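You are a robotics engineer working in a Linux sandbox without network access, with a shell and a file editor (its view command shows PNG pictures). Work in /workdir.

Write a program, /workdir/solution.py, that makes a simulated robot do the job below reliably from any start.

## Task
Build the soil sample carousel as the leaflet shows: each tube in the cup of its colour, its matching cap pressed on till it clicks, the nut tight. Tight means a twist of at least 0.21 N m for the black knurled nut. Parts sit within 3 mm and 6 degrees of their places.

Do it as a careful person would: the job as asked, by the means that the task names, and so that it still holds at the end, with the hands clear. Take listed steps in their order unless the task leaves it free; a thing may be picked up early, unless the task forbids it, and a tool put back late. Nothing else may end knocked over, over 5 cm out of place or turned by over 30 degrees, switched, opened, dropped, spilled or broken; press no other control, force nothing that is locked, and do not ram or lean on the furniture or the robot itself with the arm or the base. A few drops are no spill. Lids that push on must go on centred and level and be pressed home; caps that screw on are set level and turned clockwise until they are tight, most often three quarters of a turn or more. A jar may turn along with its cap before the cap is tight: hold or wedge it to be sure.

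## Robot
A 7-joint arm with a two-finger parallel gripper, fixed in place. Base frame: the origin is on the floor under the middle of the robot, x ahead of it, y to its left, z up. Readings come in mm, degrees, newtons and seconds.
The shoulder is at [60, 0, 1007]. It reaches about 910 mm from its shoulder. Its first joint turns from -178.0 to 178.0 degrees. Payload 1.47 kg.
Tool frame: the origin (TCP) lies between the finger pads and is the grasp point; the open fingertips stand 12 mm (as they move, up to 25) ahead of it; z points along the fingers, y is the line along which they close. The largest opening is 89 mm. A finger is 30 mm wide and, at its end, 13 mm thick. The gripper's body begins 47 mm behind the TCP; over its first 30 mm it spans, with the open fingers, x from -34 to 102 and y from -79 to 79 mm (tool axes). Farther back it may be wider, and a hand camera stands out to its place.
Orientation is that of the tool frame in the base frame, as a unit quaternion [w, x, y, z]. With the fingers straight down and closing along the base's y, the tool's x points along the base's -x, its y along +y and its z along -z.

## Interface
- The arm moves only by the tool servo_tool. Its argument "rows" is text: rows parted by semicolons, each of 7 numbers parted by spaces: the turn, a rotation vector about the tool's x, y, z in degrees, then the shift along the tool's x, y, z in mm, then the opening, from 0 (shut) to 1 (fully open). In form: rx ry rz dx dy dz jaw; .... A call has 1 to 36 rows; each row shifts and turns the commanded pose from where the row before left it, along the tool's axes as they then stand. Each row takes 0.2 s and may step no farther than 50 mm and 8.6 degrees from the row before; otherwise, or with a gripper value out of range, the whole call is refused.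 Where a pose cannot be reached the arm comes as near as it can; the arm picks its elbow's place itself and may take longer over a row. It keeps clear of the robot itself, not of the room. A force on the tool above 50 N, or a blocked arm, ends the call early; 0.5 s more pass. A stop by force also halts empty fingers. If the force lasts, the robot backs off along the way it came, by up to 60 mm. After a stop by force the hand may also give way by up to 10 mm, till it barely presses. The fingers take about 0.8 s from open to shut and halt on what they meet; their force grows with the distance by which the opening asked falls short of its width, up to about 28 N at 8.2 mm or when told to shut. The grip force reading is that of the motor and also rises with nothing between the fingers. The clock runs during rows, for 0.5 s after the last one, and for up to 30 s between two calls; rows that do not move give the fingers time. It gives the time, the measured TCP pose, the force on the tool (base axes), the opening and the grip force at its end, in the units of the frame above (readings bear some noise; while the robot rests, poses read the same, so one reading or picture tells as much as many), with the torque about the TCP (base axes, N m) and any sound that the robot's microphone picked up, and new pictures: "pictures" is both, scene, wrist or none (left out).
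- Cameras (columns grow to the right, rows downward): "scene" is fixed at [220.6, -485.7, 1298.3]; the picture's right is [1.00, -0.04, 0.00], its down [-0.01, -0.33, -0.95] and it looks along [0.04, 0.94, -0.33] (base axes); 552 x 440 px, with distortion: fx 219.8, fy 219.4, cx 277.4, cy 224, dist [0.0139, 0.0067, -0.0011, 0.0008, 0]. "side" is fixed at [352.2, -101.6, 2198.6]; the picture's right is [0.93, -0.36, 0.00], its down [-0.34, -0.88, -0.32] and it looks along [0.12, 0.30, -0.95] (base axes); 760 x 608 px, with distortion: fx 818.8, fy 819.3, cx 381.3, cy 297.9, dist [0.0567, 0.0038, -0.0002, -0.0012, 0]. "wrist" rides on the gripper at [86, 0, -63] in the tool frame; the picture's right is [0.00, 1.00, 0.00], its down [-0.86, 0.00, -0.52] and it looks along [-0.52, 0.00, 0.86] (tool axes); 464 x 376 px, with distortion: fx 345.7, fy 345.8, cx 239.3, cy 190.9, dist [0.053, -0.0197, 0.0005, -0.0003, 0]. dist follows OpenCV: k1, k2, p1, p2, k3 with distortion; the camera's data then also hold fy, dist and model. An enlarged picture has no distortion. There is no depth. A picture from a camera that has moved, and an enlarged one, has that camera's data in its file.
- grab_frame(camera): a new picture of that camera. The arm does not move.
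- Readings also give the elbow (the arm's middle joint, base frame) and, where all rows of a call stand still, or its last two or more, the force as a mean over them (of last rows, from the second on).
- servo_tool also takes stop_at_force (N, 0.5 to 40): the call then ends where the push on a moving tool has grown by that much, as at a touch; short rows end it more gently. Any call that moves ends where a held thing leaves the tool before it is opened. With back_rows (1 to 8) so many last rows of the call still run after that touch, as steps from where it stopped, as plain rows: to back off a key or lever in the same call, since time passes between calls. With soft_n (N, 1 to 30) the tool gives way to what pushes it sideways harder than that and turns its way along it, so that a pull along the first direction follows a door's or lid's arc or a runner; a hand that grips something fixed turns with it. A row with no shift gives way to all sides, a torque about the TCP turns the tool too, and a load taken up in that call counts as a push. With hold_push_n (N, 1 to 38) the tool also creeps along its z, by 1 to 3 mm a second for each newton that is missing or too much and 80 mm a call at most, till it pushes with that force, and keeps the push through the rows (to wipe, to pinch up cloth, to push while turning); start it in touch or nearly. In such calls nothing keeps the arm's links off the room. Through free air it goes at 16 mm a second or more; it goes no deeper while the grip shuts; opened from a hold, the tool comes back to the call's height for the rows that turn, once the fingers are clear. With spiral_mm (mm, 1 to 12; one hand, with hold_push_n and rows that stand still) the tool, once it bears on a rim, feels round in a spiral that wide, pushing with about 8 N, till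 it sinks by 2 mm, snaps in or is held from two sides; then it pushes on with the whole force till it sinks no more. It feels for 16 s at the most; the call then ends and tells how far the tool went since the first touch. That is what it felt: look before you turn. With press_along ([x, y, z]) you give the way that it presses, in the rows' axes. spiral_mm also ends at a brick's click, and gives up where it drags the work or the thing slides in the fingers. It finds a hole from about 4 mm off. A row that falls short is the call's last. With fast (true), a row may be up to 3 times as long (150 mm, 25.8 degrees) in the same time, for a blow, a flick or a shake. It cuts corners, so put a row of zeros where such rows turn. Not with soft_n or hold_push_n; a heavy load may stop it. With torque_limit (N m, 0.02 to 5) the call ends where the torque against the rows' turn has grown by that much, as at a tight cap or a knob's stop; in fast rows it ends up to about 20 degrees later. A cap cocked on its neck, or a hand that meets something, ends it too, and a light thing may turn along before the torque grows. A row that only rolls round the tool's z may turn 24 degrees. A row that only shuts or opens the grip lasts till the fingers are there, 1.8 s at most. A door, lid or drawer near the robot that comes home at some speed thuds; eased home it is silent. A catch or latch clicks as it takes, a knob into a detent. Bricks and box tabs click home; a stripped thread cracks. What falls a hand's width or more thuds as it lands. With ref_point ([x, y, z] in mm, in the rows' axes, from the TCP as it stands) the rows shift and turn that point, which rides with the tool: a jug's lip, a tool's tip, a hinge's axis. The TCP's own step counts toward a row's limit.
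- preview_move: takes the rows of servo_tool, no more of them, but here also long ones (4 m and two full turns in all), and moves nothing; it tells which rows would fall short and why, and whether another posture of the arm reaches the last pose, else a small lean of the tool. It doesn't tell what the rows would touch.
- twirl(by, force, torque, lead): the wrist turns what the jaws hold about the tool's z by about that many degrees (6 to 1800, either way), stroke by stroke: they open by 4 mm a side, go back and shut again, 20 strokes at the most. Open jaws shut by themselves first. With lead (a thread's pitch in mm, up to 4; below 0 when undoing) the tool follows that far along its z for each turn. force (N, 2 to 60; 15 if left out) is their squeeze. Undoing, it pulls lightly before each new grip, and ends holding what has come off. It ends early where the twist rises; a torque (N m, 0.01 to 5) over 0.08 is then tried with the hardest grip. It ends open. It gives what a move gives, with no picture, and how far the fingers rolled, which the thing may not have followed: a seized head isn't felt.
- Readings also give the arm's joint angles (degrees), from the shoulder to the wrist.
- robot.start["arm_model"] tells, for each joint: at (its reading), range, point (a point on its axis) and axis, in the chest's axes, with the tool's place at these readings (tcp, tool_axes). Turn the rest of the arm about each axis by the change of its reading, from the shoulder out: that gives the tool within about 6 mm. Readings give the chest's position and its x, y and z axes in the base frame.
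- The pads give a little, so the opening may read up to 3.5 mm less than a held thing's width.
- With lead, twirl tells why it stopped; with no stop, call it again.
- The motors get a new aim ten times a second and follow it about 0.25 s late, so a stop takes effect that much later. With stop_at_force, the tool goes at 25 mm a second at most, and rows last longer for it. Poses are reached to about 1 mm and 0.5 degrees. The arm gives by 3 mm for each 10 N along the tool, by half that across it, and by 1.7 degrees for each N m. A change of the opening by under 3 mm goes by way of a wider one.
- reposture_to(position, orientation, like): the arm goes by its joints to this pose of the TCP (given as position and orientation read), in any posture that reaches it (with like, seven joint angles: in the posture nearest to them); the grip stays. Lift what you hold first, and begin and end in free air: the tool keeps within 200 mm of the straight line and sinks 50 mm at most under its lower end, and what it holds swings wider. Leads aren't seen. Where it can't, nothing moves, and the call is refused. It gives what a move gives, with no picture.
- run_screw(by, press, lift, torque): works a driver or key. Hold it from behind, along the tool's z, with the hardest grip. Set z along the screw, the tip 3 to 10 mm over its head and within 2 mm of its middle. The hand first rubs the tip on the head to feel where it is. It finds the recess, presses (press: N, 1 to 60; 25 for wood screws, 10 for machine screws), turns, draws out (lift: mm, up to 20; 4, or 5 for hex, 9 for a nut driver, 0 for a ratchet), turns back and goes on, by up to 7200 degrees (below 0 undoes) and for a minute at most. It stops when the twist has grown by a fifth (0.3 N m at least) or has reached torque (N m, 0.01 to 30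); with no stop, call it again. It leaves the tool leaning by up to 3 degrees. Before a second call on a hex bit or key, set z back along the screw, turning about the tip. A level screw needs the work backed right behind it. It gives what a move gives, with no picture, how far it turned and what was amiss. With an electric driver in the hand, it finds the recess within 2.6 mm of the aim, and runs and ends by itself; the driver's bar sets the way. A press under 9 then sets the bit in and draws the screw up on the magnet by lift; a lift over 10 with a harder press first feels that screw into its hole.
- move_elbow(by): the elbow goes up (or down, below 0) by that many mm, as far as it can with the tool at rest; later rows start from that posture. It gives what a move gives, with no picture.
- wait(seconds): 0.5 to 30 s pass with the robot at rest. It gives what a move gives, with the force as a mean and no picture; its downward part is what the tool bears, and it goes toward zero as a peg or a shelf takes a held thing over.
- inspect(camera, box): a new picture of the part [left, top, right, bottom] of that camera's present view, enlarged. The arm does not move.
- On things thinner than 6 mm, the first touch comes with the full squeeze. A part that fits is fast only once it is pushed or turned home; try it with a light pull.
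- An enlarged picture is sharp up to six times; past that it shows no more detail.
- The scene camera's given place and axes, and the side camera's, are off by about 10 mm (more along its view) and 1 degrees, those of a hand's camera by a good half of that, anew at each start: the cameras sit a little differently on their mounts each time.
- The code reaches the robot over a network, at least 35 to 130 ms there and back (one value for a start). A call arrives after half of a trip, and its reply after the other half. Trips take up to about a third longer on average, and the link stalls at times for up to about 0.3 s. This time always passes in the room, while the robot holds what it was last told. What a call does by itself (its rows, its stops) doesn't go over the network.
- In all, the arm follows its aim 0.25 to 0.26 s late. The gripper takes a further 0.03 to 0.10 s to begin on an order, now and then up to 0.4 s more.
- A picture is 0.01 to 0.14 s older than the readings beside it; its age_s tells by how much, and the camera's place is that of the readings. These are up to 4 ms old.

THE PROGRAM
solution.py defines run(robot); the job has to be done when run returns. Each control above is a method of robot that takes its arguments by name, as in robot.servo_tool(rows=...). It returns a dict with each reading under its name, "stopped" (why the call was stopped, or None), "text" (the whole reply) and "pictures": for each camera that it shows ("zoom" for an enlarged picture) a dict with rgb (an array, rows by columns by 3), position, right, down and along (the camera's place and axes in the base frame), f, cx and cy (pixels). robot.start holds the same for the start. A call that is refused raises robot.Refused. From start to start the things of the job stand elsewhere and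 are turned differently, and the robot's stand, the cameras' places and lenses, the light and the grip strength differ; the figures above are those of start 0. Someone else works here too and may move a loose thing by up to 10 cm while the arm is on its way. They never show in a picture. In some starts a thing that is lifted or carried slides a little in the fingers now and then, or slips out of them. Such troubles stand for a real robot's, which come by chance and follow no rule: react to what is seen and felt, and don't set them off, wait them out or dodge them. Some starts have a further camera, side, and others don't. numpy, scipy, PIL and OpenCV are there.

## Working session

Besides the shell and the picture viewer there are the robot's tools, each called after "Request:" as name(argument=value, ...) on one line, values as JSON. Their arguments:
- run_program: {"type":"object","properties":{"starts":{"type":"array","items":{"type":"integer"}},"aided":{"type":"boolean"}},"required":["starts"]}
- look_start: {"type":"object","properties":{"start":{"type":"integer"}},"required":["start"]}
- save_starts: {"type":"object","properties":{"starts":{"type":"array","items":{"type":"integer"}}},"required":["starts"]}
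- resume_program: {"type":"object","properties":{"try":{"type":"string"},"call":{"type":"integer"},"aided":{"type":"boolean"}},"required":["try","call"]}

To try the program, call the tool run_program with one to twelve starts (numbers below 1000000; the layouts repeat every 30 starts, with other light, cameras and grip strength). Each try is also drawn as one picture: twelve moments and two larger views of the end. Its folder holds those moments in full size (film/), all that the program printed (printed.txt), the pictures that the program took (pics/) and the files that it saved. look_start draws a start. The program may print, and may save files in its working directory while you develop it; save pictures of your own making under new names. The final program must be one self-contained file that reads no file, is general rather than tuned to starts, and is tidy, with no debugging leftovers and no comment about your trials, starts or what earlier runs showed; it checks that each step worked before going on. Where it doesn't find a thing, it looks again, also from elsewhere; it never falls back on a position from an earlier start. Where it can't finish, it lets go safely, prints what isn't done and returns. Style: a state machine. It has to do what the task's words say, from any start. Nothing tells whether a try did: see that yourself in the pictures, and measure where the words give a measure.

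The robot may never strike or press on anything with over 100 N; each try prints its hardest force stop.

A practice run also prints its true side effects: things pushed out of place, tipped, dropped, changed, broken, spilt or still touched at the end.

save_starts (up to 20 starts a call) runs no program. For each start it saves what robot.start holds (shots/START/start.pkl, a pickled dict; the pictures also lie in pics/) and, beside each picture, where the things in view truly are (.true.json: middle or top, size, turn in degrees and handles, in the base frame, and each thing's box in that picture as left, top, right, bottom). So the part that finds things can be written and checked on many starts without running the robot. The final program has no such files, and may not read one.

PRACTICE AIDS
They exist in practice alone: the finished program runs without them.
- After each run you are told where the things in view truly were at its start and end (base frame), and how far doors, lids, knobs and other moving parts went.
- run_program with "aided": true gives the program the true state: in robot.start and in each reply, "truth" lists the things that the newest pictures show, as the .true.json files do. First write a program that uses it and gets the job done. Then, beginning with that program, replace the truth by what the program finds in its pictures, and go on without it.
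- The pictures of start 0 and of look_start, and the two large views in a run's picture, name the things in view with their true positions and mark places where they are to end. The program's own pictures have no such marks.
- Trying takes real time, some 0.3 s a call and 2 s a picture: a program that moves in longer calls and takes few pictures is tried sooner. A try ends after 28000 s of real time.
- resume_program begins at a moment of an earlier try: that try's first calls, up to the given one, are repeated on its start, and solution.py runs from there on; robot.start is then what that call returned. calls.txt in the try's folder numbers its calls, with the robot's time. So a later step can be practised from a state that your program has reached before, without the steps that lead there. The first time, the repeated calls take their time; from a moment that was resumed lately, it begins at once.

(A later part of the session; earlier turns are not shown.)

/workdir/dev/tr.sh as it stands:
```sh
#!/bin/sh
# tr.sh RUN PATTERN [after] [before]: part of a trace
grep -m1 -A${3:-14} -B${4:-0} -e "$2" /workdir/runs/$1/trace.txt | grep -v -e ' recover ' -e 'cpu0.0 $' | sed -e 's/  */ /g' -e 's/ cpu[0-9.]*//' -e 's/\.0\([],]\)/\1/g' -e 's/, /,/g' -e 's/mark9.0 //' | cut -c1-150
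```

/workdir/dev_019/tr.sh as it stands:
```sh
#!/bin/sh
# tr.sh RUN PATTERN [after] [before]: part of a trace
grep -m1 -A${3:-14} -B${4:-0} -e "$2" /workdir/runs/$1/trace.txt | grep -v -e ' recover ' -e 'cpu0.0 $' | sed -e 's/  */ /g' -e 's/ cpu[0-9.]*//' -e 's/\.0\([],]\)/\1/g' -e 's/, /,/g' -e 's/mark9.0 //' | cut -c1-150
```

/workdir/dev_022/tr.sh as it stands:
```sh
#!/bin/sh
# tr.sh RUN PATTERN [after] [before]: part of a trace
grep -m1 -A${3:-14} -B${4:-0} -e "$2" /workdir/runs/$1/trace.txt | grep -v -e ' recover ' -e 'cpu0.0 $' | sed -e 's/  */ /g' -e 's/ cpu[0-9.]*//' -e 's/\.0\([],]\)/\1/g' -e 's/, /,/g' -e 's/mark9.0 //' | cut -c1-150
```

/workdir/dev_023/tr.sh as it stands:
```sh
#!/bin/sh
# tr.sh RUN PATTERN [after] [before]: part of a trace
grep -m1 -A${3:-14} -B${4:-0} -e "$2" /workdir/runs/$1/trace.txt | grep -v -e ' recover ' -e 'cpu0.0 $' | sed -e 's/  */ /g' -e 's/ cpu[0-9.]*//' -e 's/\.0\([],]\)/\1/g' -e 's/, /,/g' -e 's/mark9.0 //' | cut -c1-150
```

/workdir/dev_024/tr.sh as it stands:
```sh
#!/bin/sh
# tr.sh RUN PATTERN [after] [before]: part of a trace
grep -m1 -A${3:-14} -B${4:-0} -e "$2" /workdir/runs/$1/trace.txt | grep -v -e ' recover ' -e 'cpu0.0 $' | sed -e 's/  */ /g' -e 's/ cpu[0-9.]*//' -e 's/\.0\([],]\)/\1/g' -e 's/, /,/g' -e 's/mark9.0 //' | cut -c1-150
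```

Request:
run_program(starts=[50,51,52,53,54,55,56,57,58,59,26], aided=true)

```text
start 50: the program ran to its end; ended at 1123 s after 641 calls; force stops 0; side effects: none; picture: runs/028_start50/film.png
truly, at the start (base frame, mm): brass collar middle [298.0, 355.0, 744.0], turned -62.0 degrees; white cup plate middle [286.0, 643.0, 762.0], turned 102.0 degrees; grey guide plate middle [697.0, 279.0, 761.0], turned -48.0 degrees; orange star keeper middle [566.0, 113.0, 750.0], turned 171.0 degrees; red sample tube middle [37.0, 622.0, 777.0], turned -72.0 degrees; yellow sample tube middle [470.0, 516.0, 777.0], turned -166.0 degrees; green sample tube middle [300.0, 440.0, 777.0], turned -156.0 degrees; blue sample tube middle [384.0, 381.0, 783.0], turned -73.0 degrees; purple sample tube middle [236.0, 339.0, 777.0], turned -52.0 degrees; red tube cap middle [199.0, 522.0, 747.0], turned -155.0 degrees; yellow tube cap middle [328.0, 300.0, 747.0], turned 36.0 degrees; green tube cap middle [360.0, 251.0, 747.0], turned -109.0 degrees; blue tube cap middle [438.0, 604.0, 747.0], turned -45.0 degrees; purple tube cap middle [516.0, 300.0, 747.0], turned 99.0 degrees; black knurled nut middle [429.0, 185.0, 750.0], turned 122.0 degrees
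truly, at the end (base frame, mm): brass collar middle [431.0, 403.0, 796.0], turned -83.0 degrees; white cup plate middle [431.0, 403.0, 823.0], turned -46.0 degrees; grey guide plate middle [431.0, 403.0, 866.0], turned -45.0 degrees; orange star keeper middle [428.0, 400.0, 897.0], turned -45.0 degrees; red sample tube middle [398.0, 371.0, 842.0], turned -83.0 degrees; yellow sample tube middle [452.0, 362.0, 842.0], turned 73.0 degrees; green sample tube middle [477.0, 410.0, 842.0], turned 33.0 degrees; blue sample tube middle [439.0, 448.0, 842.0], turned -147.0 degrees; purple sample tube middle [391.0, 425.0, 842.0], turned -63.0 degrees; red tube cap middle [398.0, 371.0, 879.0], turned 64.0 degrees; yellow tube cap middle [452.0, 362.0, 879.0], turned 27.0 degrees; green tube cap middle [477.0, 410.0, 879.0], turned 79.0 degrees; blue tube cap middle [439.0, 448.0, 879.0], turned -105.0 degrees; purple tube cap middle [391.0, 425.0, 879.0], turned 159.0 degrees; black knurled nut middle [431.0, 403.0, 917.0], turned 83.0 degrees; carousel leaflet middle [703.0, 566.0, 873.0], turned -38.0 degrees
the yellow cap has clicked
the green cap has clicked
the blue cap has clicked
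the purple cap has clicked
insert: the red cap stops 7 mm short of its place
insert: the red cap stops 7 mm short of its place
the red cap has clicked
the nut bears a twist of 0.28 N m
The carousel is built.

start 51: the program ran to its end; ended at 1285 s after 721 calls; force stops 0; side effects: none; picture: runs/028_start51/film.png
truly, at the start (base frame, mm): brass collar middle [646.0, 171.0, 744.0], turned 127.0 degrees; white cup plate middle [347.0, 379.0, 762.0], turned -44.0 degrees; grey guide plate middle [747.0, 94.0, 761.0], turned 114.0 degrees; orange star keeper middle [662.0, -63.0, 750.0], turned 81.0 degrees; red sample tube middle [86.0, 482.0, 777.0], turned -174.0 degrees; yellow sample tube middle [486.0, 410.0, 777.0], turned -55.0 degrees; green sample tube middle [435.0, 315.0, 777.0], turned 56.0 degrees; blue sample tube middle [213.0, 435.0, 777.0], turned 43.0 degrees; purple sample tube middle [477.0, 298.0, 783.0], turned -48.0 degrees; red tube cap middle [378.0, 226.0, 747.0], turned 2.0 degrees; yellow tube cap middle [685.0, 226.0, 747.0], turned 24.0 degrees; green tube cap middle [400.0, 141.0, 747.0], turned 42.0 degrees; blue tube cap middle [295.0, 200.0, 747.0], turned -40.0 degrees; purple tube cap middle [472.0, 152.0, 747.0], turned -154.0 degrees; black knurled nut middle [597.0, 36.0, 750.0], turned -5.0 degrees
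truly, at the end (base frame, mm): brass collar middle [502.0, 262.0, 796.0], turned 138.0 degrees; white cup plate middle [502.0, 262.0, 823.0], turned -46.0 degrees; grey guide plate middle [502.0, 262.0, 866.0], turned -46.0 degrees; orange star keeper middle [499.0, 259.0, 897.0], turned -45.0 degrees; red sample tube middle [469.0, 229.0, 842.0], turned -86.0 degrees; yellow sample tube middle [522.0, 221.0, 842.0], turned -38.0 degrees; green sample tube middle [548.0, 268.0, 842.0], turned -75.0 degrees; blue sample tube middle [511.0, 307.0, 842.0], turned -58.0 degrees; purple sample tube middle [462.0, 283.0, 842.0], turned -14.0 degrees; red tube cap middle [469.0, 229.0, 879.0], turned 18.0 degrees; yellow tube cap middle [522.0, 221.0, 879.0], turned -69.0 degrees; green tube cap middle [548.0, 268.0, 879.0], turned 167.0 degrees; blue tube cap middle [511.0, 307.0, 879.0], turned -80.0 degrees; purple tube cap middle [462.0, 283.0, 879.0], turned 137.0 degrees; black knurled nut middle [502.0, 262.0, 917.0], turned 9.0 degrees; carousel leaflet middle [753.0, 371.0, 873.0], turned -45.0 degrees
grasp: the fingers did not close on the red cap
the yellow cap has clicked
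the green cap has clicked
the blue cap has clicked
the purple cap has clicked
the red cap has clicked
carry: the star slipped out of the fingers
the nut bears a twist of 0.29 N m
The carousel is built.

start 52: the program ran to its end; ended at 1171 s after 677 calls; force stops 0; side effects: none; picture: runs/028_start52/film.png
truly, at the start (base frame, mm): brass collar middle [270.0, 300.0, 744.0], turned 93.0 degrees; white cup plate middle [243.0, 612.0, 762.0], turned -6.0 degrees; grey guide plate middle [493.0, 223.0, 761.0], turned 43.0 degrees; orange star keeper middle [650.0, 60.0, 750.0], turned 22.0 degrees; red sample tube middle [278.0, 403.0, 777.0], turned 120.0 degrees; yellow sample tube middle [57.0, 632.0, 777.0], turned 22.0 degrees; green sample tube middle [48.0, 461.0, 777.0], turned -76.0 degrees; blue sample tube middle [367.0, 469.0, 777.0], turned -123.0 degrees; purple sample tube middle [332.0, 499.0, 777.0], turned 36.0 degrees; red tube cap middle [158.0, 515.0, 747.0], turned -127.0 degrees; yellow tube cap middle [643.0, 219.0, 747.0], turned -167.0 degrees; green tube cap middle [373.0, 174.0, 747.0], turned 53.0 degrees; blue tube cap middle [233.0, 445.0, 747.0], turned 122.0 degrees; purple tube cap middle [481.0, 53.0, 747.0], turned 5.0 degrees; black knurled nut middle [445.0, 488.0, 750.0], turned 87.0 degrees
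truly, at the end (base frame, mm): brass collar middle [396.0, 368.0, 796.0], turned 74.0 degrees; white cup plate middle [396.0, 367.0, 823.0], turned -43.0 degrees; grey guide plate middle [396.0, 368.0, 866.0], turned -45.0 degrees; orange star keeper middle [393.0, 365.0, 897.0], turned -45.0 degrees; red sample tube middle [364.0, 334.0, 842.0], turned 104.0 degrees; yellow sample tube middle [417.0, 326.0, 842.0], turned 2.0 degrees; green sample tube middle [442.0, 375.0, 842.0], turned -107.0 degrees; blue sample tube middle [403.0, 413.0, 842.0], turned -160.0 degrees; purple sample tube middle [355.0, 387.0, 842.0], turned 107.0 degrees; red tube cap middle [364.0, 334.0, 879.0], turned 127.0 degrees; yellow tube cap middle [417.0, 326.0, 879.0], turned -87.0 degrees; green tube cap middle [442.0, 375.0, 879.0], turned -121.0 degrees; blue tube cap middle [403.0, 413.0, 879.0], turned 50.0 degrees; purple tube cap middle [355.0, 387.0, 879.0], turned 114.0 degrees; black knurled nut middle [396.0, 368.0, 917.0], turned 53.0 degrees; carousel leaflet middle [655.0, 527.0, 873.0], turned -48.0 degrees
the yellow cap has clicked
the green cap has clicked
the blue cap has clicked
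click: the purple cap has not clicked
insert: the purple cap stops 6 mm short of its place
the purple cap has clicked
the red cap has clicked
the nut bears a twist of 0.41 N m
The carousel is built.

start 53: the program ran to its end; ended at 1194 s after 645 calls; force stops 0; side effects: none; picture: runs/028_start53/film.png
truly, at the start (base frame, mm): brass collar middle [395.0, 308.0, 744.0], turned 76.0 degrees; white cup plate middle [414.0, 442.0, 762.0], turned -45.0 degrees; grey guide plate middle [720.0, 232.0, 761.0], turned -86.0 degrees; orange star keeper middle [813.0, -24.0, 750.0], turned -150.0 degrees; red sample tube middle [552.0, 495.0, 777.0], turned -43.0 degrees; yellow sample tube middle [612.0, 396.0, 777.0], turned 82.0 degrees; green sample tube middle [148.0, 616.0, 777.0], turned 38.0 degrees; blue sample tube middle [489.0, 185.0, 777.0], turned -73.0 degrees; purple sample tube middle [499.0, 264.0, 783.0], turned 94.0 degrees; red tube cap middle [429.0, 233.0, 747.0], turned 28.0 degrees; yellow tube cap middle [657.0, 36.0, 747.0], turned 110.0 degrees; green tube cap middle [713.0, 12.0, 747.0], turned -122.0 degrees; blue tube cap middle [310.0, 508.0, 747.0], turned -113.0 degrees; purple tube cap middle [554.0, 148.0, 747.0], turned 178.0 degrees; black knurled nut middle [494.0, 107.0, 750.0], turned 57.0 degrees
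truly, at the end (base frame, mm): brass collar middle [537.0, 297.0, 796.0], turned 68.0 degrees; white cup plate middle [538.0, 297.0, 823.0], turned -47.0 degrees; grey guide plate middle [538.0, 297.0, 866.0], turned -47.0 degrees; orange star keeper middle [535.0, 294.0, 897.0], turned -45.0 degrees; red sample tube middle [504.0, 267.0, 842.0], turned 49.0 degrees; yellow sample tube middle [557.0, 256.0, 842.0], turned 99.0 degrees; green sample tube middle [583.0, 303.0, 842.0], turned 6.0 degrees; blue sample tube middle [547.0, 342.0, 842.0], turned -29.0 degrees; purple sample tube middle [498.0, 320.0, 842.0], turned 42.0 degrees; red tube cap middle [504.0, 267.0, 879.0], turned -63.0 degrees; yellow tube cap middle [557.0, 256.0, 879.0], turned 106.0 degrees; green tube cap middle [583.0, 303.0, 879.0], turned 6.0 degrees; blue tube cap middle [547.0, 342.0, 879.0], turned -175.0 degrees; purple tube cap middle [498.0, 320.0, 879.0], turned 95.0 degrees; black knurled nut middle [537.0, 297.0, 917.0], turned 62.0 degrees; carousel leaflet middle [747.0, 504.0, 873.0], turned -46.0 degrees
the yellow cap has clicked
the green cap has clicked
the blue cap has clicked
the purple cap has clicked
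the red cap has clicked
the nut bears a twist of 0.30 N m
The carousel is built.

start 54: the program ran to its end; ended at 1303 s after 701 calls; force stops 0; side effects: none; picture: runs/028_start54/film.png
truly, at the start (base frame, mm): brass collar middle [506.0, 162.0, 744.0], turned -127.0 degrees; white cup plate middle [297.0, 594.0, 762.0], turned -4.0 degrees; grey guide plate middle [548.0, 298.0, 761.0], turned -21.0 degrees; orange star keeper middle [712.0, 205.0, 750.0], turned -177.0 degrees; red sample tube middle [261.0, 329.0, 777.0], turned 49.0 degrees; yellow sample tube middle [489.0, 498.0, 753.0], turned 130.0 degrees; green sample tube middle [42.0, 529.0, 777.0], turned -35.0 degrees; blue sample tube middle [164.0, 676.0, 777.0], turned -176.0 degrees; purple sample tube middle [121.0, 616.0, 777.0], turned -6.0 degrees; red tube cap middle [326.0, 292.0, 747.0], turned 139.0 degrees; yellow tube cap middle [436.0, 194.0, 747.0], turned 74.0 degrees; green tube cap middle [396.0, 251.0, 747.0], turned -108.0 degrees; blue tube cap middle [305.0, 369.0, 747.0], turned 81.0 degrees; purple tube cap middle [633.0, 103.0, 747.0], turned -77.0 degrees; black knurled nut middle [561.0, 497.0, 750.0], turned -146.0 degrees
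truly, at the end (base frame, mm): brass collar middle [396.0, 438.0, 796.0], turned -138.0 degrees; white cup plate middle [396.0, 438.0, 823.0], turned -44.0 degrees; grey guide plate middle [396.0, 439.0, 866.0], turned -44.0 degrees; orange star keeper middle [393.0, 435.0, 897.0], turned -45.0 degrees; red sample tube middle [364.0, 405.0, 842.0], turned 58.0 degrees; yellow sample tube middle [419.0, 398.0, 842.0], turned -70.0 degrees; green sample tube middle [442.0, 447.0, 842.0], turned -64.0 degrees; blue sample tube middle [402.0, 484.0, 842.0], turned 83.0 degrees; purple sample tube middle [354.0, 458.0, 842.0], turned -40.0 degrees; red tube cap middle [364.0, 405.0, 879.0], turned 36.0 degrees; yellow tube cap middle [419.0, 398.0, 879.0], turned -160.0 degrees; green tube cap middle [442.0, 447.0, 879.0], turned 12.0 degrees; blue tube cap middle [402.0, 484.0, 879.0], turned 153.0 degrees; purple tube cap middle [354.0, 458.0, 879.0], turned -26.0 degrees; black knurled nut middle [396.0, 438.0, 917.0], turned -147.0 degrees; carousel leaflet middle [621.0, 652.0, 873.0], turned -47.0 degrees
the yellow cap has clicked
the green cap has clicked
the blue cap has clicked
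insert: the purple cap stops 6 mm short of its place
insert: the purple cap stops 5 mm short of its place
the purple cap has clicked
insert: the red cap stops 6 mm short of its place
the red cap has clicked
the nut bears a twist of 0.32 N m
The carousel is built.

start 55: the program ran to its end; ended at 1378 s after 762 calls; force stops 0; side effects: none; picture: runs/028_start55/film.png
truly, at the start (base frame, mm): brass collar middle [551.0, 50.0, 744.0], turned -100.0 degrees; white cup plate middle [446.0, 541.0, 762.0], turned -121.0 degrees; grey guide plate middle [664.0, 280.0, 761.0], turned -23.0 degrees; orange star keeper middle [771.0, 112.0, 750.0], turned 19.0 degrees; red sample tube middle [172.0, 604.0, 777.0], turned 21.0 degrees; yellow sample tube middle [581.0, 454.0, 777.0], turned 118.0 degrees; green sample tube middle [293.0, 554.0, 777.0], turned -65.0 degrees; blue sample tube middle [602.0, 399.0, 777.0], turned 135.0 degrees; purple sample tube middle [354.0, 452.0, 777.0], turned 55.0 degrees; red tube cap middle [404.0, 405.0, 747.0], turned 138.0 degrees; yellow tube cap middle [362.0, 288.0, 747.0], turned 52.0 degrees; green tube cap middle [655.0, 40.0, 747.0], turned 138.0 degrees; blue tube cap middle [410.0, 251.0, 747.0], turned 177.0 degrees; purple tube cap middle [531.0, 118.0, 747.0], turned -85.0 degrees; black knurled nut middle [474.0, 195.0, 750.0], turned -160.0 degrees
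truly, at the end (base frame, mm): brass collar middle [502.0, 333.0, 796.0], turned -34.0 degrees; white cup plate middle [502.0, 333.0, 823.0], turned -45.0 degrees; grey guide plate middle [502.0, 333.0, 866.0], turned -45.0 degrees; orange star keeper middle [499.0, 330.0, 897.0], turned -45.0 degrees; red sample tube middle [469.0, 300.0, 842.0], turned 113.0 degrees; yellow sample tube middle [524.0, 292.0, 842.0], turned 135.0 degrees; green sample tube middle [548.0, 340.0, 842.0], turned 92.0 degrees; blue sample tube middle [509.0, 378.0, 842.0], turned -165.0 degrees; purple sample tube middle [461.0, 353.0, 842.0], turned 26.0 degrees; red tube cap middle [469.0, 300.0, 879.0], turned -153.0 degrees; yellow tube cap middle [524.0, 292.0, 879.0], turned 163.0 degrees; green tube cap middle [548.0, 340.0, 879.0], turned -115.0 degrees; blue tube cap middle [509.0, 378.0, 879.0], turned -72.0 degrees; purple tube cap middle [461.0, 353.0, 879.0], turned -166.0 degrees; black knurled nut middle [502.0, 332.0, 917.0], turned -172.0 degrees; carousel leaflet middle [773.0, 502.0, 873.0], turned -44.0 degrees
the yellow cap has clicked
click: the green cap has not clicked
click: the green cap has not clicked
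the green cap was on its tube already, and goes no farther
insert: the blue cap stops 7 mm short of its place
the blue cap has clicked
the purple cap has clicked
insert: the red cap stops 7 mm short of its place
the red cap has clicked
the nut bears a twist of 0.33 N m
The carousel is built.

start 56: the program ran to its end; ended at 1246 s after 677 calls; force stops 0; side effects: none; picture: runs/028_start56/film.png
truly, at the start (base frame, mm): brass collar middle [494.0, 485.0, 744.0], turned -45.0 degrees; white cup plate middle [356.0, 575.0, 762.0], turned -48.0 degrees; grey guide plate middle [622.0, 269.0, 761.0], turned -45.0 degrees; orange star keeper middle [701.0, 93.0, 750.0], turned 34.0 degrees; red sample tube middle [69.0, 550.0, 777.0], turned 113.0 degrees; yellow sample tube middle [149.0, 412.0, 777.0], turned 137.0 degrees; green sample tube middle [416.0, 463.0, 777.0], turned 15.0 degrees; blue sample tube middle [267.0, 508.0, 777.0], turned -161.0 degrees; purple sample tube middle [227.0, 592.0, 777.0], turned -105.0 degrees; red tube cap middle [391.0, 229.0, 747.0], turned 42.0 degrees; yellow tube cap middle [434.0, 271.0, 747.0], turned -109.0 degrees; green tube cap middle [597.0, 413.0, 747.0], turned 89.0 degrees; blue tube cap middle [366.0, 434.0, 747.0], turned 149.0 degrees; purple tube cap middle [569.0, 135.0, 747.0], turned -168.0 degrees; black knurled nut middle [484.0, 231.0, 750.0], turned 93.0 degrees
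truly, at the end (base frame, mm): brass collar middle [467.0, 368.0, 796.0], turned -71.0 degrees; white cup plate middle [466.0, 367.0, 823.0], turned -47.0 degrees; grey guide plate middle [467.0, 368.0, 866.0], turned -47.0 degrees; orange star keeper middle [464.0, 364.0, 897.0], turned -45.0 degrees; red sample tube middle [433.0, 335.0, 842.0], turned 98.0 degrees; yellow sample tube middle [486.0, 326.0, 842.0], turned -110.0 degrees; green sample tube middle [512.0, 373.0, 842.0], turned 54.0 degrees; blue sample tube middle [476.0, 412.0, 842.0], turned 94.0 degrees; purple sample tube middle [427.0, 390.0, 842.0], turned -134.0 degrees; red tube cap middle [433.0, 335.0, 879.0], turned -135.0 degrees; yellow tube cap middle [486.0, 326.0, 879.0], turned -179.0 degrees; green tube cap middle [512.0, 373.0, 879.0], turned 148.0 degrees; blue tube cap middle [476.0, 412.0, 879.0], turned 164.0 degrees; purple tube cap middle [427.0, 390.0, 879.0], turned 119.0 degrees; black knurled nut middle [467.0, 368.0, 917.0], turned 56.0 degrees; carousel leaflet middle [726.0, 518.0, 873.0], turned -50.0 degrees
grasp: the yellow tube slipped out of the fingers
the yellow cap has clicked
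the green cap has clicked
the blue cap has clicked
the purple cap has clicked
insert: the red cap stops 5 mm short of its place
the red cap has clicked
the nut bears a twist of 0.33 N m
The carousel is built.

start 57: the program ran to its end; ended at 1220 s after 687 calls; force stops 0; side effects: none; picture: runs/028_start57/film.png
truly, at the start (base frame, mm): brass collar middle [369.0, 229.0, 744.0], turned 105.0 degrees; white cup plate middle [306.0, 582.0, 762.0], turned 134.0 degrees; grey guide plate middle [609.0, 261.0, 761.0], turned 59.0 degrees; orange star keeper middle [752.0, 69.0, 750.0], turned 39.0 degrees; red sample tube middle [346.0, 240.0, 753.0], turned -32.0 degrees; yellow sample tube middle [290.0, 421.0, 777.0], turned 166.0 degrees; green sample tube middle [321.0, 369.0, 777.0], turned -64.0 degrees; blue sample tube middle [350.0, 480.0, 777.0], turned 135.0 degrees; purple sample tube middle [163.0, 629.0, 777.0], turned -154.0 degrees; red tube cap middle [240.0, 462.0, 747.0], turned 143.0 degrees; yellow tube cap middle [297.0, 248.0, 747.0], turned 80.0 degrees; green tube cap middle [578.0, 115.0, 747.0], turned 47.0 degrees; blue tube cap middle [188.0, 491.0, 747.0], turned 121.0 degrees; purple tube cap middle [515.0, 416.0, 747.0], turned -67.0 degrees; black knurled nut middle [410.0, 163.0, 750.0], turned -39.0 degrees
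truly, at the end (base frame, mm): brass collar middle [431.0, 332.0, 796.0], turned 83.0 degrees; white cup plate middle [432.0, 332.0, 823.0], turned -44.0 degrees; grey guide plate middle [432.0, 332.0, 866.0], turned -44.0 degrees; orange star keeper middle [429.0, 329.0, 897.0], turned -45.0 degrees; red sample tube middle [399.0, 299.0, 842.0], turned 44.0 degrees; yellow sample tube middle [453.0, 292.0, 842.0], turned -176.0 degrees; green sample tube middle [477.0, 340.0, 842.0], turned 143.0 degrees; blue sample tube middle [438.0, 377.0, 842.0], turned 37.0 degrees; purple sample tube middle [390.0, 353.0, 842.0], turned 177.0 degrees; red tube cap middle [399.0, 299.0, 879.0], turned 52.0 degrees; yellow tube cap middle [453.0, 292.0, 879.0], turned -22.0 degrees; green tube cap middle [477.0, 340.0, 879.0], turned -177.0 degrees; blue tube cap middle [438.0, 377.0, 879.0], turned 89.0 degrees; purple tube cap middle [390.0, 353.0, 879.0], turned -102.0 degrees; black knurled nut middle [431.0, 332.0, 917.0], turned -90.0 degrees; carousel leaflet middle [592.0, 580.0, 873.0], turned -40.0 degrees
the yellow cap has clicked
insert: the green cap stops 5 mm short of its place
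the green cap has clicked
click: the blue cap has not clicked
the blue cap was on its tube already, and goes no farther
the purple cap has clicked
the red cap has clicked
the nut bears a twist of 0.32 N m
The carousel is built.

start 58: the program ran to its end; ended at 1689 s after 979 calls; force stops 0; side effects: none; picture: runs/028_start58/film.png
truly, at the start (base frame, mm): brass collar middle [505.0, -49.0, 744.0], turned -128.0 degrees; white cup plate middle [667.0, 234.0, 762.0], turned 32.0 degrees; grey guide plate middle [650.0, -190.0, 761.0], turned 79.0 degrees; orange star keeper middle [640.0, -416.0, 750.0], turned -71.0 degrees; red sample tube middle [520.0, -85.0, 753.0], turned -88.0 degrees; yellow sample tube middle [538.0, 55.0, 777.0], turned 21.0 degrees; green sample tube middle [708.0, 369.0, 777.0], turned 7.0 degrees; blue sample tube middle [643.0, 33.0, 783.0], turned 64.0 degrees; purple sample tube middle [524.0, 398.0, 777.0], turned 150.0 degrees; red tube cap middle [472.0, -109.0, 747.0], turned -18.0 degrees; yellow tube cap middle [522.0, -275.0, 747.0], turned 122.0 degrees; green tube cap middle [767.0, -220.0, 747.0], turned -137.0 degrees; blue tube cap middle [770.0, -1.0, 747.0], turned -98.0 degrees; purple tube cap middle [444.0, 126.0, 747.0], turned -10.0 degrees; black knurled nut middle [507.0, -363.0, 750.0], turned -79.0 degrees
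truly, at the end (base frame, mm): brass collar middle [640.0, -20.0, 796.0], turned -138.0 degrees; white cup plate middle [640.0, -20.0, 823.0], turned -89.0 degrees; grey guide plate middle [640.0, -20.0, 866.0], turned -90.0 degrees; orange star keeper middle [636.0, -20.0, 897.0], turned -90.0 degrees; red sample tube middle [594.0, -20.0, 842.0], turned -177.0 degrees; yellow sample tube middle [627.0, -64.0, 842.0], turned -151.0 degrees; green sample tube middle [678.0, -46.0, 842.0], turned -94.0 degrees; blue sample tube middle [677.0, 8.0, 842.0], turned 42.0 degrees; purple sample tube middle [626.0, 24.0, 842.0], turned -23.0 degrees; red tube cap middle [594.0, -20.0, 879.0], turned 102.0 degrees; yellow tube cap middle [627.0, -64.0, 879.0], turned -124.0 degrees; green tube cap middle [678.0, -46.0, 879.0], turned -144.0 degrees; blue tube cap middle [677.0, 8.0, 879.0], turned -56.0 degrees; purple tube cap middle [626.0, 24.0, 879.0], turned -31.0 degrees; black knurled nut middle [640.0, -20.0, 917.0], turned -62.0 degrees; carousel leaflet middle [932.0, -59.0, 873.0], turned -82.0 degrees
grasp: the fingers did not close on the collar
the yellow cap has clicked
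check: the yellow cap does not sit in its place
grasp: the fingers did not get down to the yellow cap
grasp: the fingers did not get down to the yellow cap
click: the yellow cap has not clicked
the yellow cap was on its tube already, and goes no farther
the green cap has clicked
insert: the blue cap stops 6 mm short of its place
insert: the blue cap stops 7 mm short of its place
the blue cap has clicked
the purple cap has clicked
the red cap has clicked
the nut bears a twist of 0.34 N m
The carousel is built.

start 59: the program ran to its end; ended at 1133 s after 637 calls; force stops 0; side effects: none; picture: runs/028_start59/film.png
truly, at the start (base frame, mm): brass collar middle [390.0, 200.0, 744.0], turned -50.0 degrees; white cup plate middle [321.0, 569.0, 762.0], turned -167.0 degrees; grey guide plate middle [563.0, 336.0, 761.0], turned -82.0 degrees; orange star keeper middle [789.0, 275.0, 750.0], turned -26.0 degrees; red sample tube middle [189.0, 604.0, 777.0], turned -133.0 degrees; yellow sample tube middle [214.0, 489.0, 777.0], turned -8.0 degrees; green sample tube middle [102.0, 622.0, 777.0], turned -126.0 degrees; blue sample tube middle [182.0, 408.0, 777.0], turned 140.0 degrees; purple sample tube middle [346.0, 334.0, 753.0], turned -48.0 degrees; red tube cap middle [503.0, 203.0, 747.0], turned 138.0 degrees; yellow tube cap middle [613.0, 167.0, 747.0], turned -90.0 degrees; green tube cap middle [354.0, 273.0, 747.0], turned -94.0 degrees; blue tube cap middle [280.0, 307.0, 747.0], turned 166.0 degrees; purple tube cap middle [537.0, 100.0, 747.0], turned -109.0 degrees; black knurled nut middle [664.0, 134.0, 750.0], turned 117.0 degrees
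truly, at the end (base frame, mm): brass collar middle [431.0, 403.0, 796.0], turned -49.0 degrees; white cup plate middle [432.0, 403.0, 823.0], turned -46.0 degrees; grey guide plate middle [432.0, 403.0, 866.0], turned -46.0 degrees; orange star keeper middle [428.0, 400.0, 897.0], turned -45.0 degrees; red sample tube middle [400.0, 371.0, 842.0], turned -144.0 degrees; yellow sample tube middle [452.0, 362.0, 842.0], turned -29.0 degrees; green sample tube middle [477.0, 409.0, 842.0], turned -159.0 degrees; blue sample tube middle [440.0, 449.0, 842.0], turned 88.0 degrees; purple sample tube middle [391.0, 424.0, 842.0], turned 154.0 degrees; red tube cap middle [400.0, 371.0, 879.0], turned -93.0 degrees; yellow tube cap middle [452.0, 362.0, 879.0], turned -79.0 degrees; green tube cap middle [477.0, 409.0, 879.0], turned 134.0 degrees; blue tube cap middle [440.0, 449.0, 879.0], turned 76.0 degrees; purple tube cap middle [391.0, 424.0, 879.0], turned 178.0 degrees; black knurled nut middle [431.0, 403.0, 917.0], turned 132.0 degrees; carousel leaflet middle [629.0, 632.0, 873.0], turned -38.0 degrees
the yellow cap has clicked
the green cap has clicked
the blue cap has clicked
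the purple cap has clicked
the red cap has clicked
the nut bears a twist of 0.36 N m
The carousel is built.

start 26: the program ran to its end; ended at 1397 s after 903 calls; force stops 1, the hardest at 50 N; side effects: none; picture: runs/028_start26/film.png
truly, at the start (base frame, mm): brass collar middle [494.0, 485.0, 744.0], turned -45.0 degrees; white cup plate middle [356.0, 575.0, 762.0], turned -48.0 degrees; grey guide plate middle [622.0, 269.0, 761.0], turned -45.0 degrees; orange star keeper middle [701.0, 93.0, 750.0], turned 34.0 degrees; red sample tube middle [69.0, 550.0, 777.0], turned 113.0 degrees; yellow sample tube middle [149.0, 412.0, 777.0], turned 137.0 degrees; green sample tube middle [416.0, 463.0, 777.0], turned 15.0 degrees; blue sample tube middle [267.0, 508.0, 777.0], turned -161.0 degrees; purple sample tube middle [227.0, 592.0, 777.0], turned -105.0 degrees; red tube cap middle [391.0, 229.0, 747.0], turned 42.0 degrees; yellow tube cap middle [434.0, 271.0, 747.0], turned -109.0 degrees; green tube cap middle [597.0, 413.0, 747.0], turned 89.0 degrees; blue tube cap middle [366.0, 434.0, 747.0], turned 149.0 degrees; purple tube cap middle [569.0, 135.0, 747.0], turned -168.0 degrees; black knurled nut middle [484.0, 231.0, 750.0], turned 93.0 degrees
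truly, at the end (base frame, mm): brass collar middle [466.0, 368.0, 796.0], turned -49.0 degrees; white cup plate middle [467.0, 368.0, 823.0], turned -40.0 degrees; grey guide plate middle [467.0, 367.0, 866.0], turned -41.0 degrees; orange star keeper middle [701.0, 93.0, 750.0], turned 34.0 degrees; red sample tube middle [437.0, 332.0, 842.0], turned 108.0 degrees; yellow sample tube middle [490.0, 382.0, 886.0], turned -65.0 degrees; green sample tube middle [512.0, 378.0, 843.0], turned 21.0 degrees; blue sample tube middle [470.0, 414.0, 842.0], turned 106.0 degrees; purple sample tube middle [424.0, 385.0, 842.0], turned -129.0 degrees; red tube cap middle [391.0, 229.0, 747.0], turned 42.0 degrees; yellow tube cap middle [600.0, 194.0, 756.0], turned -171.0 degrees; green tube cap middle [597.0, 413.0, 747.0], turned 89.0 degrees; blue tube cap middle [346.0, 300.0, 747.0], turned 100.0 degrees; purple tube cap middle [569.0, 135.0, 747.0], turned -168.0 degrees; black knurled nut middle [484.0, 231.0, 750.0], turned 93.0 degrees; carousel leaflet middle [726.0, 518.0, 873.0], turned -50.0 degrees
the yellow cap has clicked
check: the yellow cap does not sit in its place
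set_down: a move ended early (stopped in row 1: the force on the tool passed its limit at 50 N (the readings are from after the stop); the commanded pose is now the measured one)
set_down: the spot is not free
set_down: the spot is not free
approach: the yellow cap is not where it was
approach: the yellow cap is not where it was
set_down: the spot is not free
set_down: the spot is not free
set_down: the spot is not free
set_down: the spot is not free
approach: the yellow cap is not where it was
click: the yellow cap has not clicked
giving up: the yellow cap has been tried too often
Not done: yellow cap, green cap, blue cap, purple cap, red cap, star, nut
```

```bash
cd /workdir; sh dev/tr.sh 028_start26 'align  *yellow cap' 48 6; echo ======; sh dev/tr.sh 028_start58 'align  *yellow cap' 62 5
```

```text
 sight e0.94 c0.98 n66 moved [2.2,-0.1,-0] lean 0 err [0.2,-0.2,-0.2] 0
 595 c402 v68 approach yellow cap 
 604 c406 v69 grasp yellow cap op 31.5 f28
 612 c409 v69 carry yellow cap 
 hold ok=True e1.00 c0.98 d[-0.36,-0.01,0.03] rot[-0,0.2,0] err [-0.2,0.2,-0.7] tilt 0
 fitted yellow tube e0.97 c0.91 n135 off [-1.5,-0.4,-0]
 614 c412 v69 align yellow cap 
 INJECT offset [1.2,-1,0]
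 PRESS at left 7.6 10 ['spiral_mm'] went [1.9,-0.1,-7.4]: stopped in row 3: it sank and bears again,or is held from two sides; 
 634 c415 v70 insert yellow cap left 0.2 heard 
 CLICKPRESS 14 went [2.3,1.9,-0.4] left -0.2 -> 
 CLICKPRESS 14 went [1.6,1,-0.6] left -0.8 -> 
 CLICKPRESS 18 went [2.4,-0.4,-1.4] left -2.0 -> snap
 641 c421 v70 click yellow cap left -1.6 heard snap
 fitted yellow cap e0.36 c0.96 n61 off [1.6,1.2,0.2]
 fitted yellow cap e0.39 c0.94 n180 off [1.6,1.5,0.4]
 654 c435 v70 check yellow cap !! Trouble('the yellow cap does not sit in its place')
 FIND yellow cap ([491,330,879],0) truth ([491,330,879],0)
 681 c459 v73 search yellow cap 
 681 c459 v77 choose yellow cap pick [487,323,901,240,10] m3.7 spot [560,260] slant 0 h160
 sight e1.00 c0.91 n67 moved [-0.5,-0.9,-1.6] lean 0 err [-0.4,-1.4,-1.6] 0
 697 c466 v77 approach yellow cap 
 706 c470 v78 grasp yellow cap op 31.5 f28
 STOP servo_tool stopped in row 1: the force on the tool passed its limit at 50 N (the readings are from after the stop); the commanded pose is now th
 714 c474 v78 set_down yellow cap !! Trouble('a move ended early (stopped in row 1: the force on the tool passed its limit at 50 N (the readings are f
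 hold ok=True e0.65 c0.74 d[-0.1,0.01,0.02] rot[-0,0.1,-0] err [-2.1,0.8,-18.1] tilt 15
 725 c482 v78 set_down yellow cap !! Trouble('the spot is not free')
 hold ok=True e0.69 c0.82 d[-0.28,0.01,0.04] rot[-0,0,-0] err [-2.6,1.6,-19.3] tilt 30
 735 c490 v79 set_down yellow cap !! Trouble('the spot is not free')
 hold ok=True e0.59 c0.85 d[-0.87,-0.01,-3.98] rot[0,-0,0] err [-3.8,2.5,-15.4] tilt 41
 750 c500 v80 set_down yellow cap 
 750 c500 v81 choose yellow cap pick [624,196,769,70,0] m12.8 
 sight e0.56 c0.50 n66 moved [-0.7,1.1,-2.5] lean 0 err [-6.7,4,-9.2] 0
 757 c506 v81 approach yellow cap !! Trouble('the yellow cap is not where it was')
 FIND yellow cap ([630,193,755],90) truth ([630,193,756],88)
 772 c522 v82 search yellow cap 
 772 c522 v85 choose yellow cap pick [644,185,771,151,20] m13.1 spot [640,284] slant 8 h290
 sight e0.99 c0.89 n67 moved [0.4,-0.2,0] lean 90 err [0.2,0.2,-0.9] 0
 782 c527 v85 approach yellow cap 
 791 c531 v86 grasp yellow cap op 31.0 f28
 hold ok=True e0.77 c0.68 d[-10.18,-0,5.55] rot[0,-0,-0] err [0.2,0.2,-12.4] tilt 67
 814 c550 v86 set_down yellow cap 
 FIND yellow cap ([642,278,754],31) truth ([641,280,756],88)
 831 c567 v87 search yellow cap 
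 831 c567 v90 choose yellow cap pick [637,289,775,117,0] m13.3 spot [640,204] slant 0 h270
 sight e0.69 c0.98 n67 moved [-0.5,0.6,0.5] lean 29 err [0.9,-1.5,-1.5] 0
======
 784 c537 v81 approach yellow cap 
 793 c541 v82 grasp yellow cap op 31.7 f28
 801 c543 v82 carry yellow cap 
 hold ok=True e0.98 c0.98 d[0.09,-0,0] rot[0,0,-0] err [-0.1,-0.8,-0.9] tilt 0
 fitted yellow tube e0.95 c0.80 n139 off [0.4,0.4,-0]
 803 c546 v82 align yellow cap 
 INJECT offset [1.4,2.4,0]
 PRESS at left 7.5 10 ['spiral_mm'] went [0.7,0,-6.1]: stopped in row 3: it sank and bears again,or is held from two sides; 
 814 c549 v83 insert yellow cap left 1.4 heard 
 CLICKPRESS 14 went [3.1,-1.4,-1.9] left -0.5 -> 
 CLICKPRESS 14 went [1.5,0.2,-2.1] left -1.8 -> 
 CLICKPRESS 18 went [2.6,1.3,-1] left -3.0 -> snap
 821 c555 v83 click yellow cap left -2.9 heard snap
 fitted yellow cap e0.22 c0.66 n67 off [0.2,-0.4,-0.3]
 fitted yellow cap e0.22 c0.81 n200 off [1.6,-0.6,-0.5]
 835 c570 v83 check yellow cap !! Trouble('the yellow cap does not sit in its place')
 FIND yellow cap ([631,-66,879],0) truth ([631,-66,879],0)
 856 c591 v86 search yellow cap 
 856 c591 v90 choose yellow cap pick [631,-66,899,200,0] m2.3 
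 sight e0.97 c0.98 n65 moved [-0.7,-0.1,-1.4] lean 0 err [-0.2,-0.2,-1.6] 0
 887 c596 v90 approach yellow cap 
 895 c600 v91 grasp yellow cap op 42.2 f0 !! Trouble('the fingers did not get down to the yellow cap')
 FIND yellow cap ([632,-66,879],1) truth ([632,-66,879],0)
 924 c627 v91 search yellow cap 
 924 c627 v95 choose yellow cap pick [632,-66,899,140,0] m1.8 
 sight e0.94 c0.98 n66 moved [-0.1,-0.3,0.6] lean 1 err [-0.4,-0.4,0.5] 0
 961 c634 v95 approach yellow cap 
 969 c638 v96 grasp yellow cap op 41.5 f0 !! Trouble('the fingers did not get down to the yellow cap')
 FIND yellow cap ([632,-66,879],1) truth ([632,-66,879],0)
 993 c661 v96 search yellow cap 
 993 c661 v100 choose yellow cap pick [632,-66,899,20,0] m1.6 
 sight e0.85 c0.98 n61 moved [-0.8,-0.3,1] lean 1 err [-1.1,-0.5,1.1] 0
1032 c669 v100 approach yellow cap 
1041 c673 v101 grasp yellow cap op 31.6 f28
1047 c676 v101 carry yellow cap 
 hold ok=True e0.86 c0.75 d[-0.22,-0,0.01] rot[0,0.1,-0] err [-0.6,-0.3,0.8] tilt 2
 fitted yellow tube e0.33 c0.12 n134 off [-0.9,-0.7,-0]
1049 c679 v101 align yellow cap 
1051 c680 v102 insert yellow cap left 0.9 heard 
 CLICKPRESS 14 went [0.6,-0.9,-0.7] left 0.2 -> 
 CLICKPRESS 14 went [0.3,0.1,-0.5] left 0.1 -> 
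 CLICKPRESS 18 went [0.9,-0.1,-0.9] left -0.3 -> 
1059 c687 v102 click yellow cap left -0.7 heard !! Trouble('the yellow cap has not clicked')
 FIND yellow cap ([624,-62,879],0) truth ([624,-62,879],0)
1081 c708 v102 search yellow cap 
1081 c708 v106 choose yellow cap pick [624,-62,899,280,0] m6.8 
 sight e0.96 c0.98 n67 moved [-0.2,-0.6,-1.6] lean 0 err [-0.5,-0.7,-1.7] 0
1090 c713 v106 approach yellow cap 
1098 c716 v107 grasp yellow cap op 31.0 f28
1098 c717 v107 insert yellow cap left -1.7 heard 
 CLICKPRESS 14 went [1,-0.4,-0.6] left -2.3 -> 
 CLICKPRESS 14 went [1.5,-0.8,-0.1] left -2.5 -> 
 CLICKPRESS 18 went [0.3,0.1,-0.1] left -2.7 -> 
1105 c723 v107 click yellow cap left -2.7 heard 
 fitted yellow cap e1.00 c0.98 n66 off [-0.7,1.2,-0.9]
1110 c728 v107 check yellow cap off [-0.7,1.2,-0.9] yaw -0.0 lean 0.6
1110 c728 v108 choose green cap pick [520,-180,767,30,0] m11.9 
 sight e1.00 c0.98 n66 moved [0.3,0.1,-0] lean 0 err [-0.7,0,-0.2] 0
```

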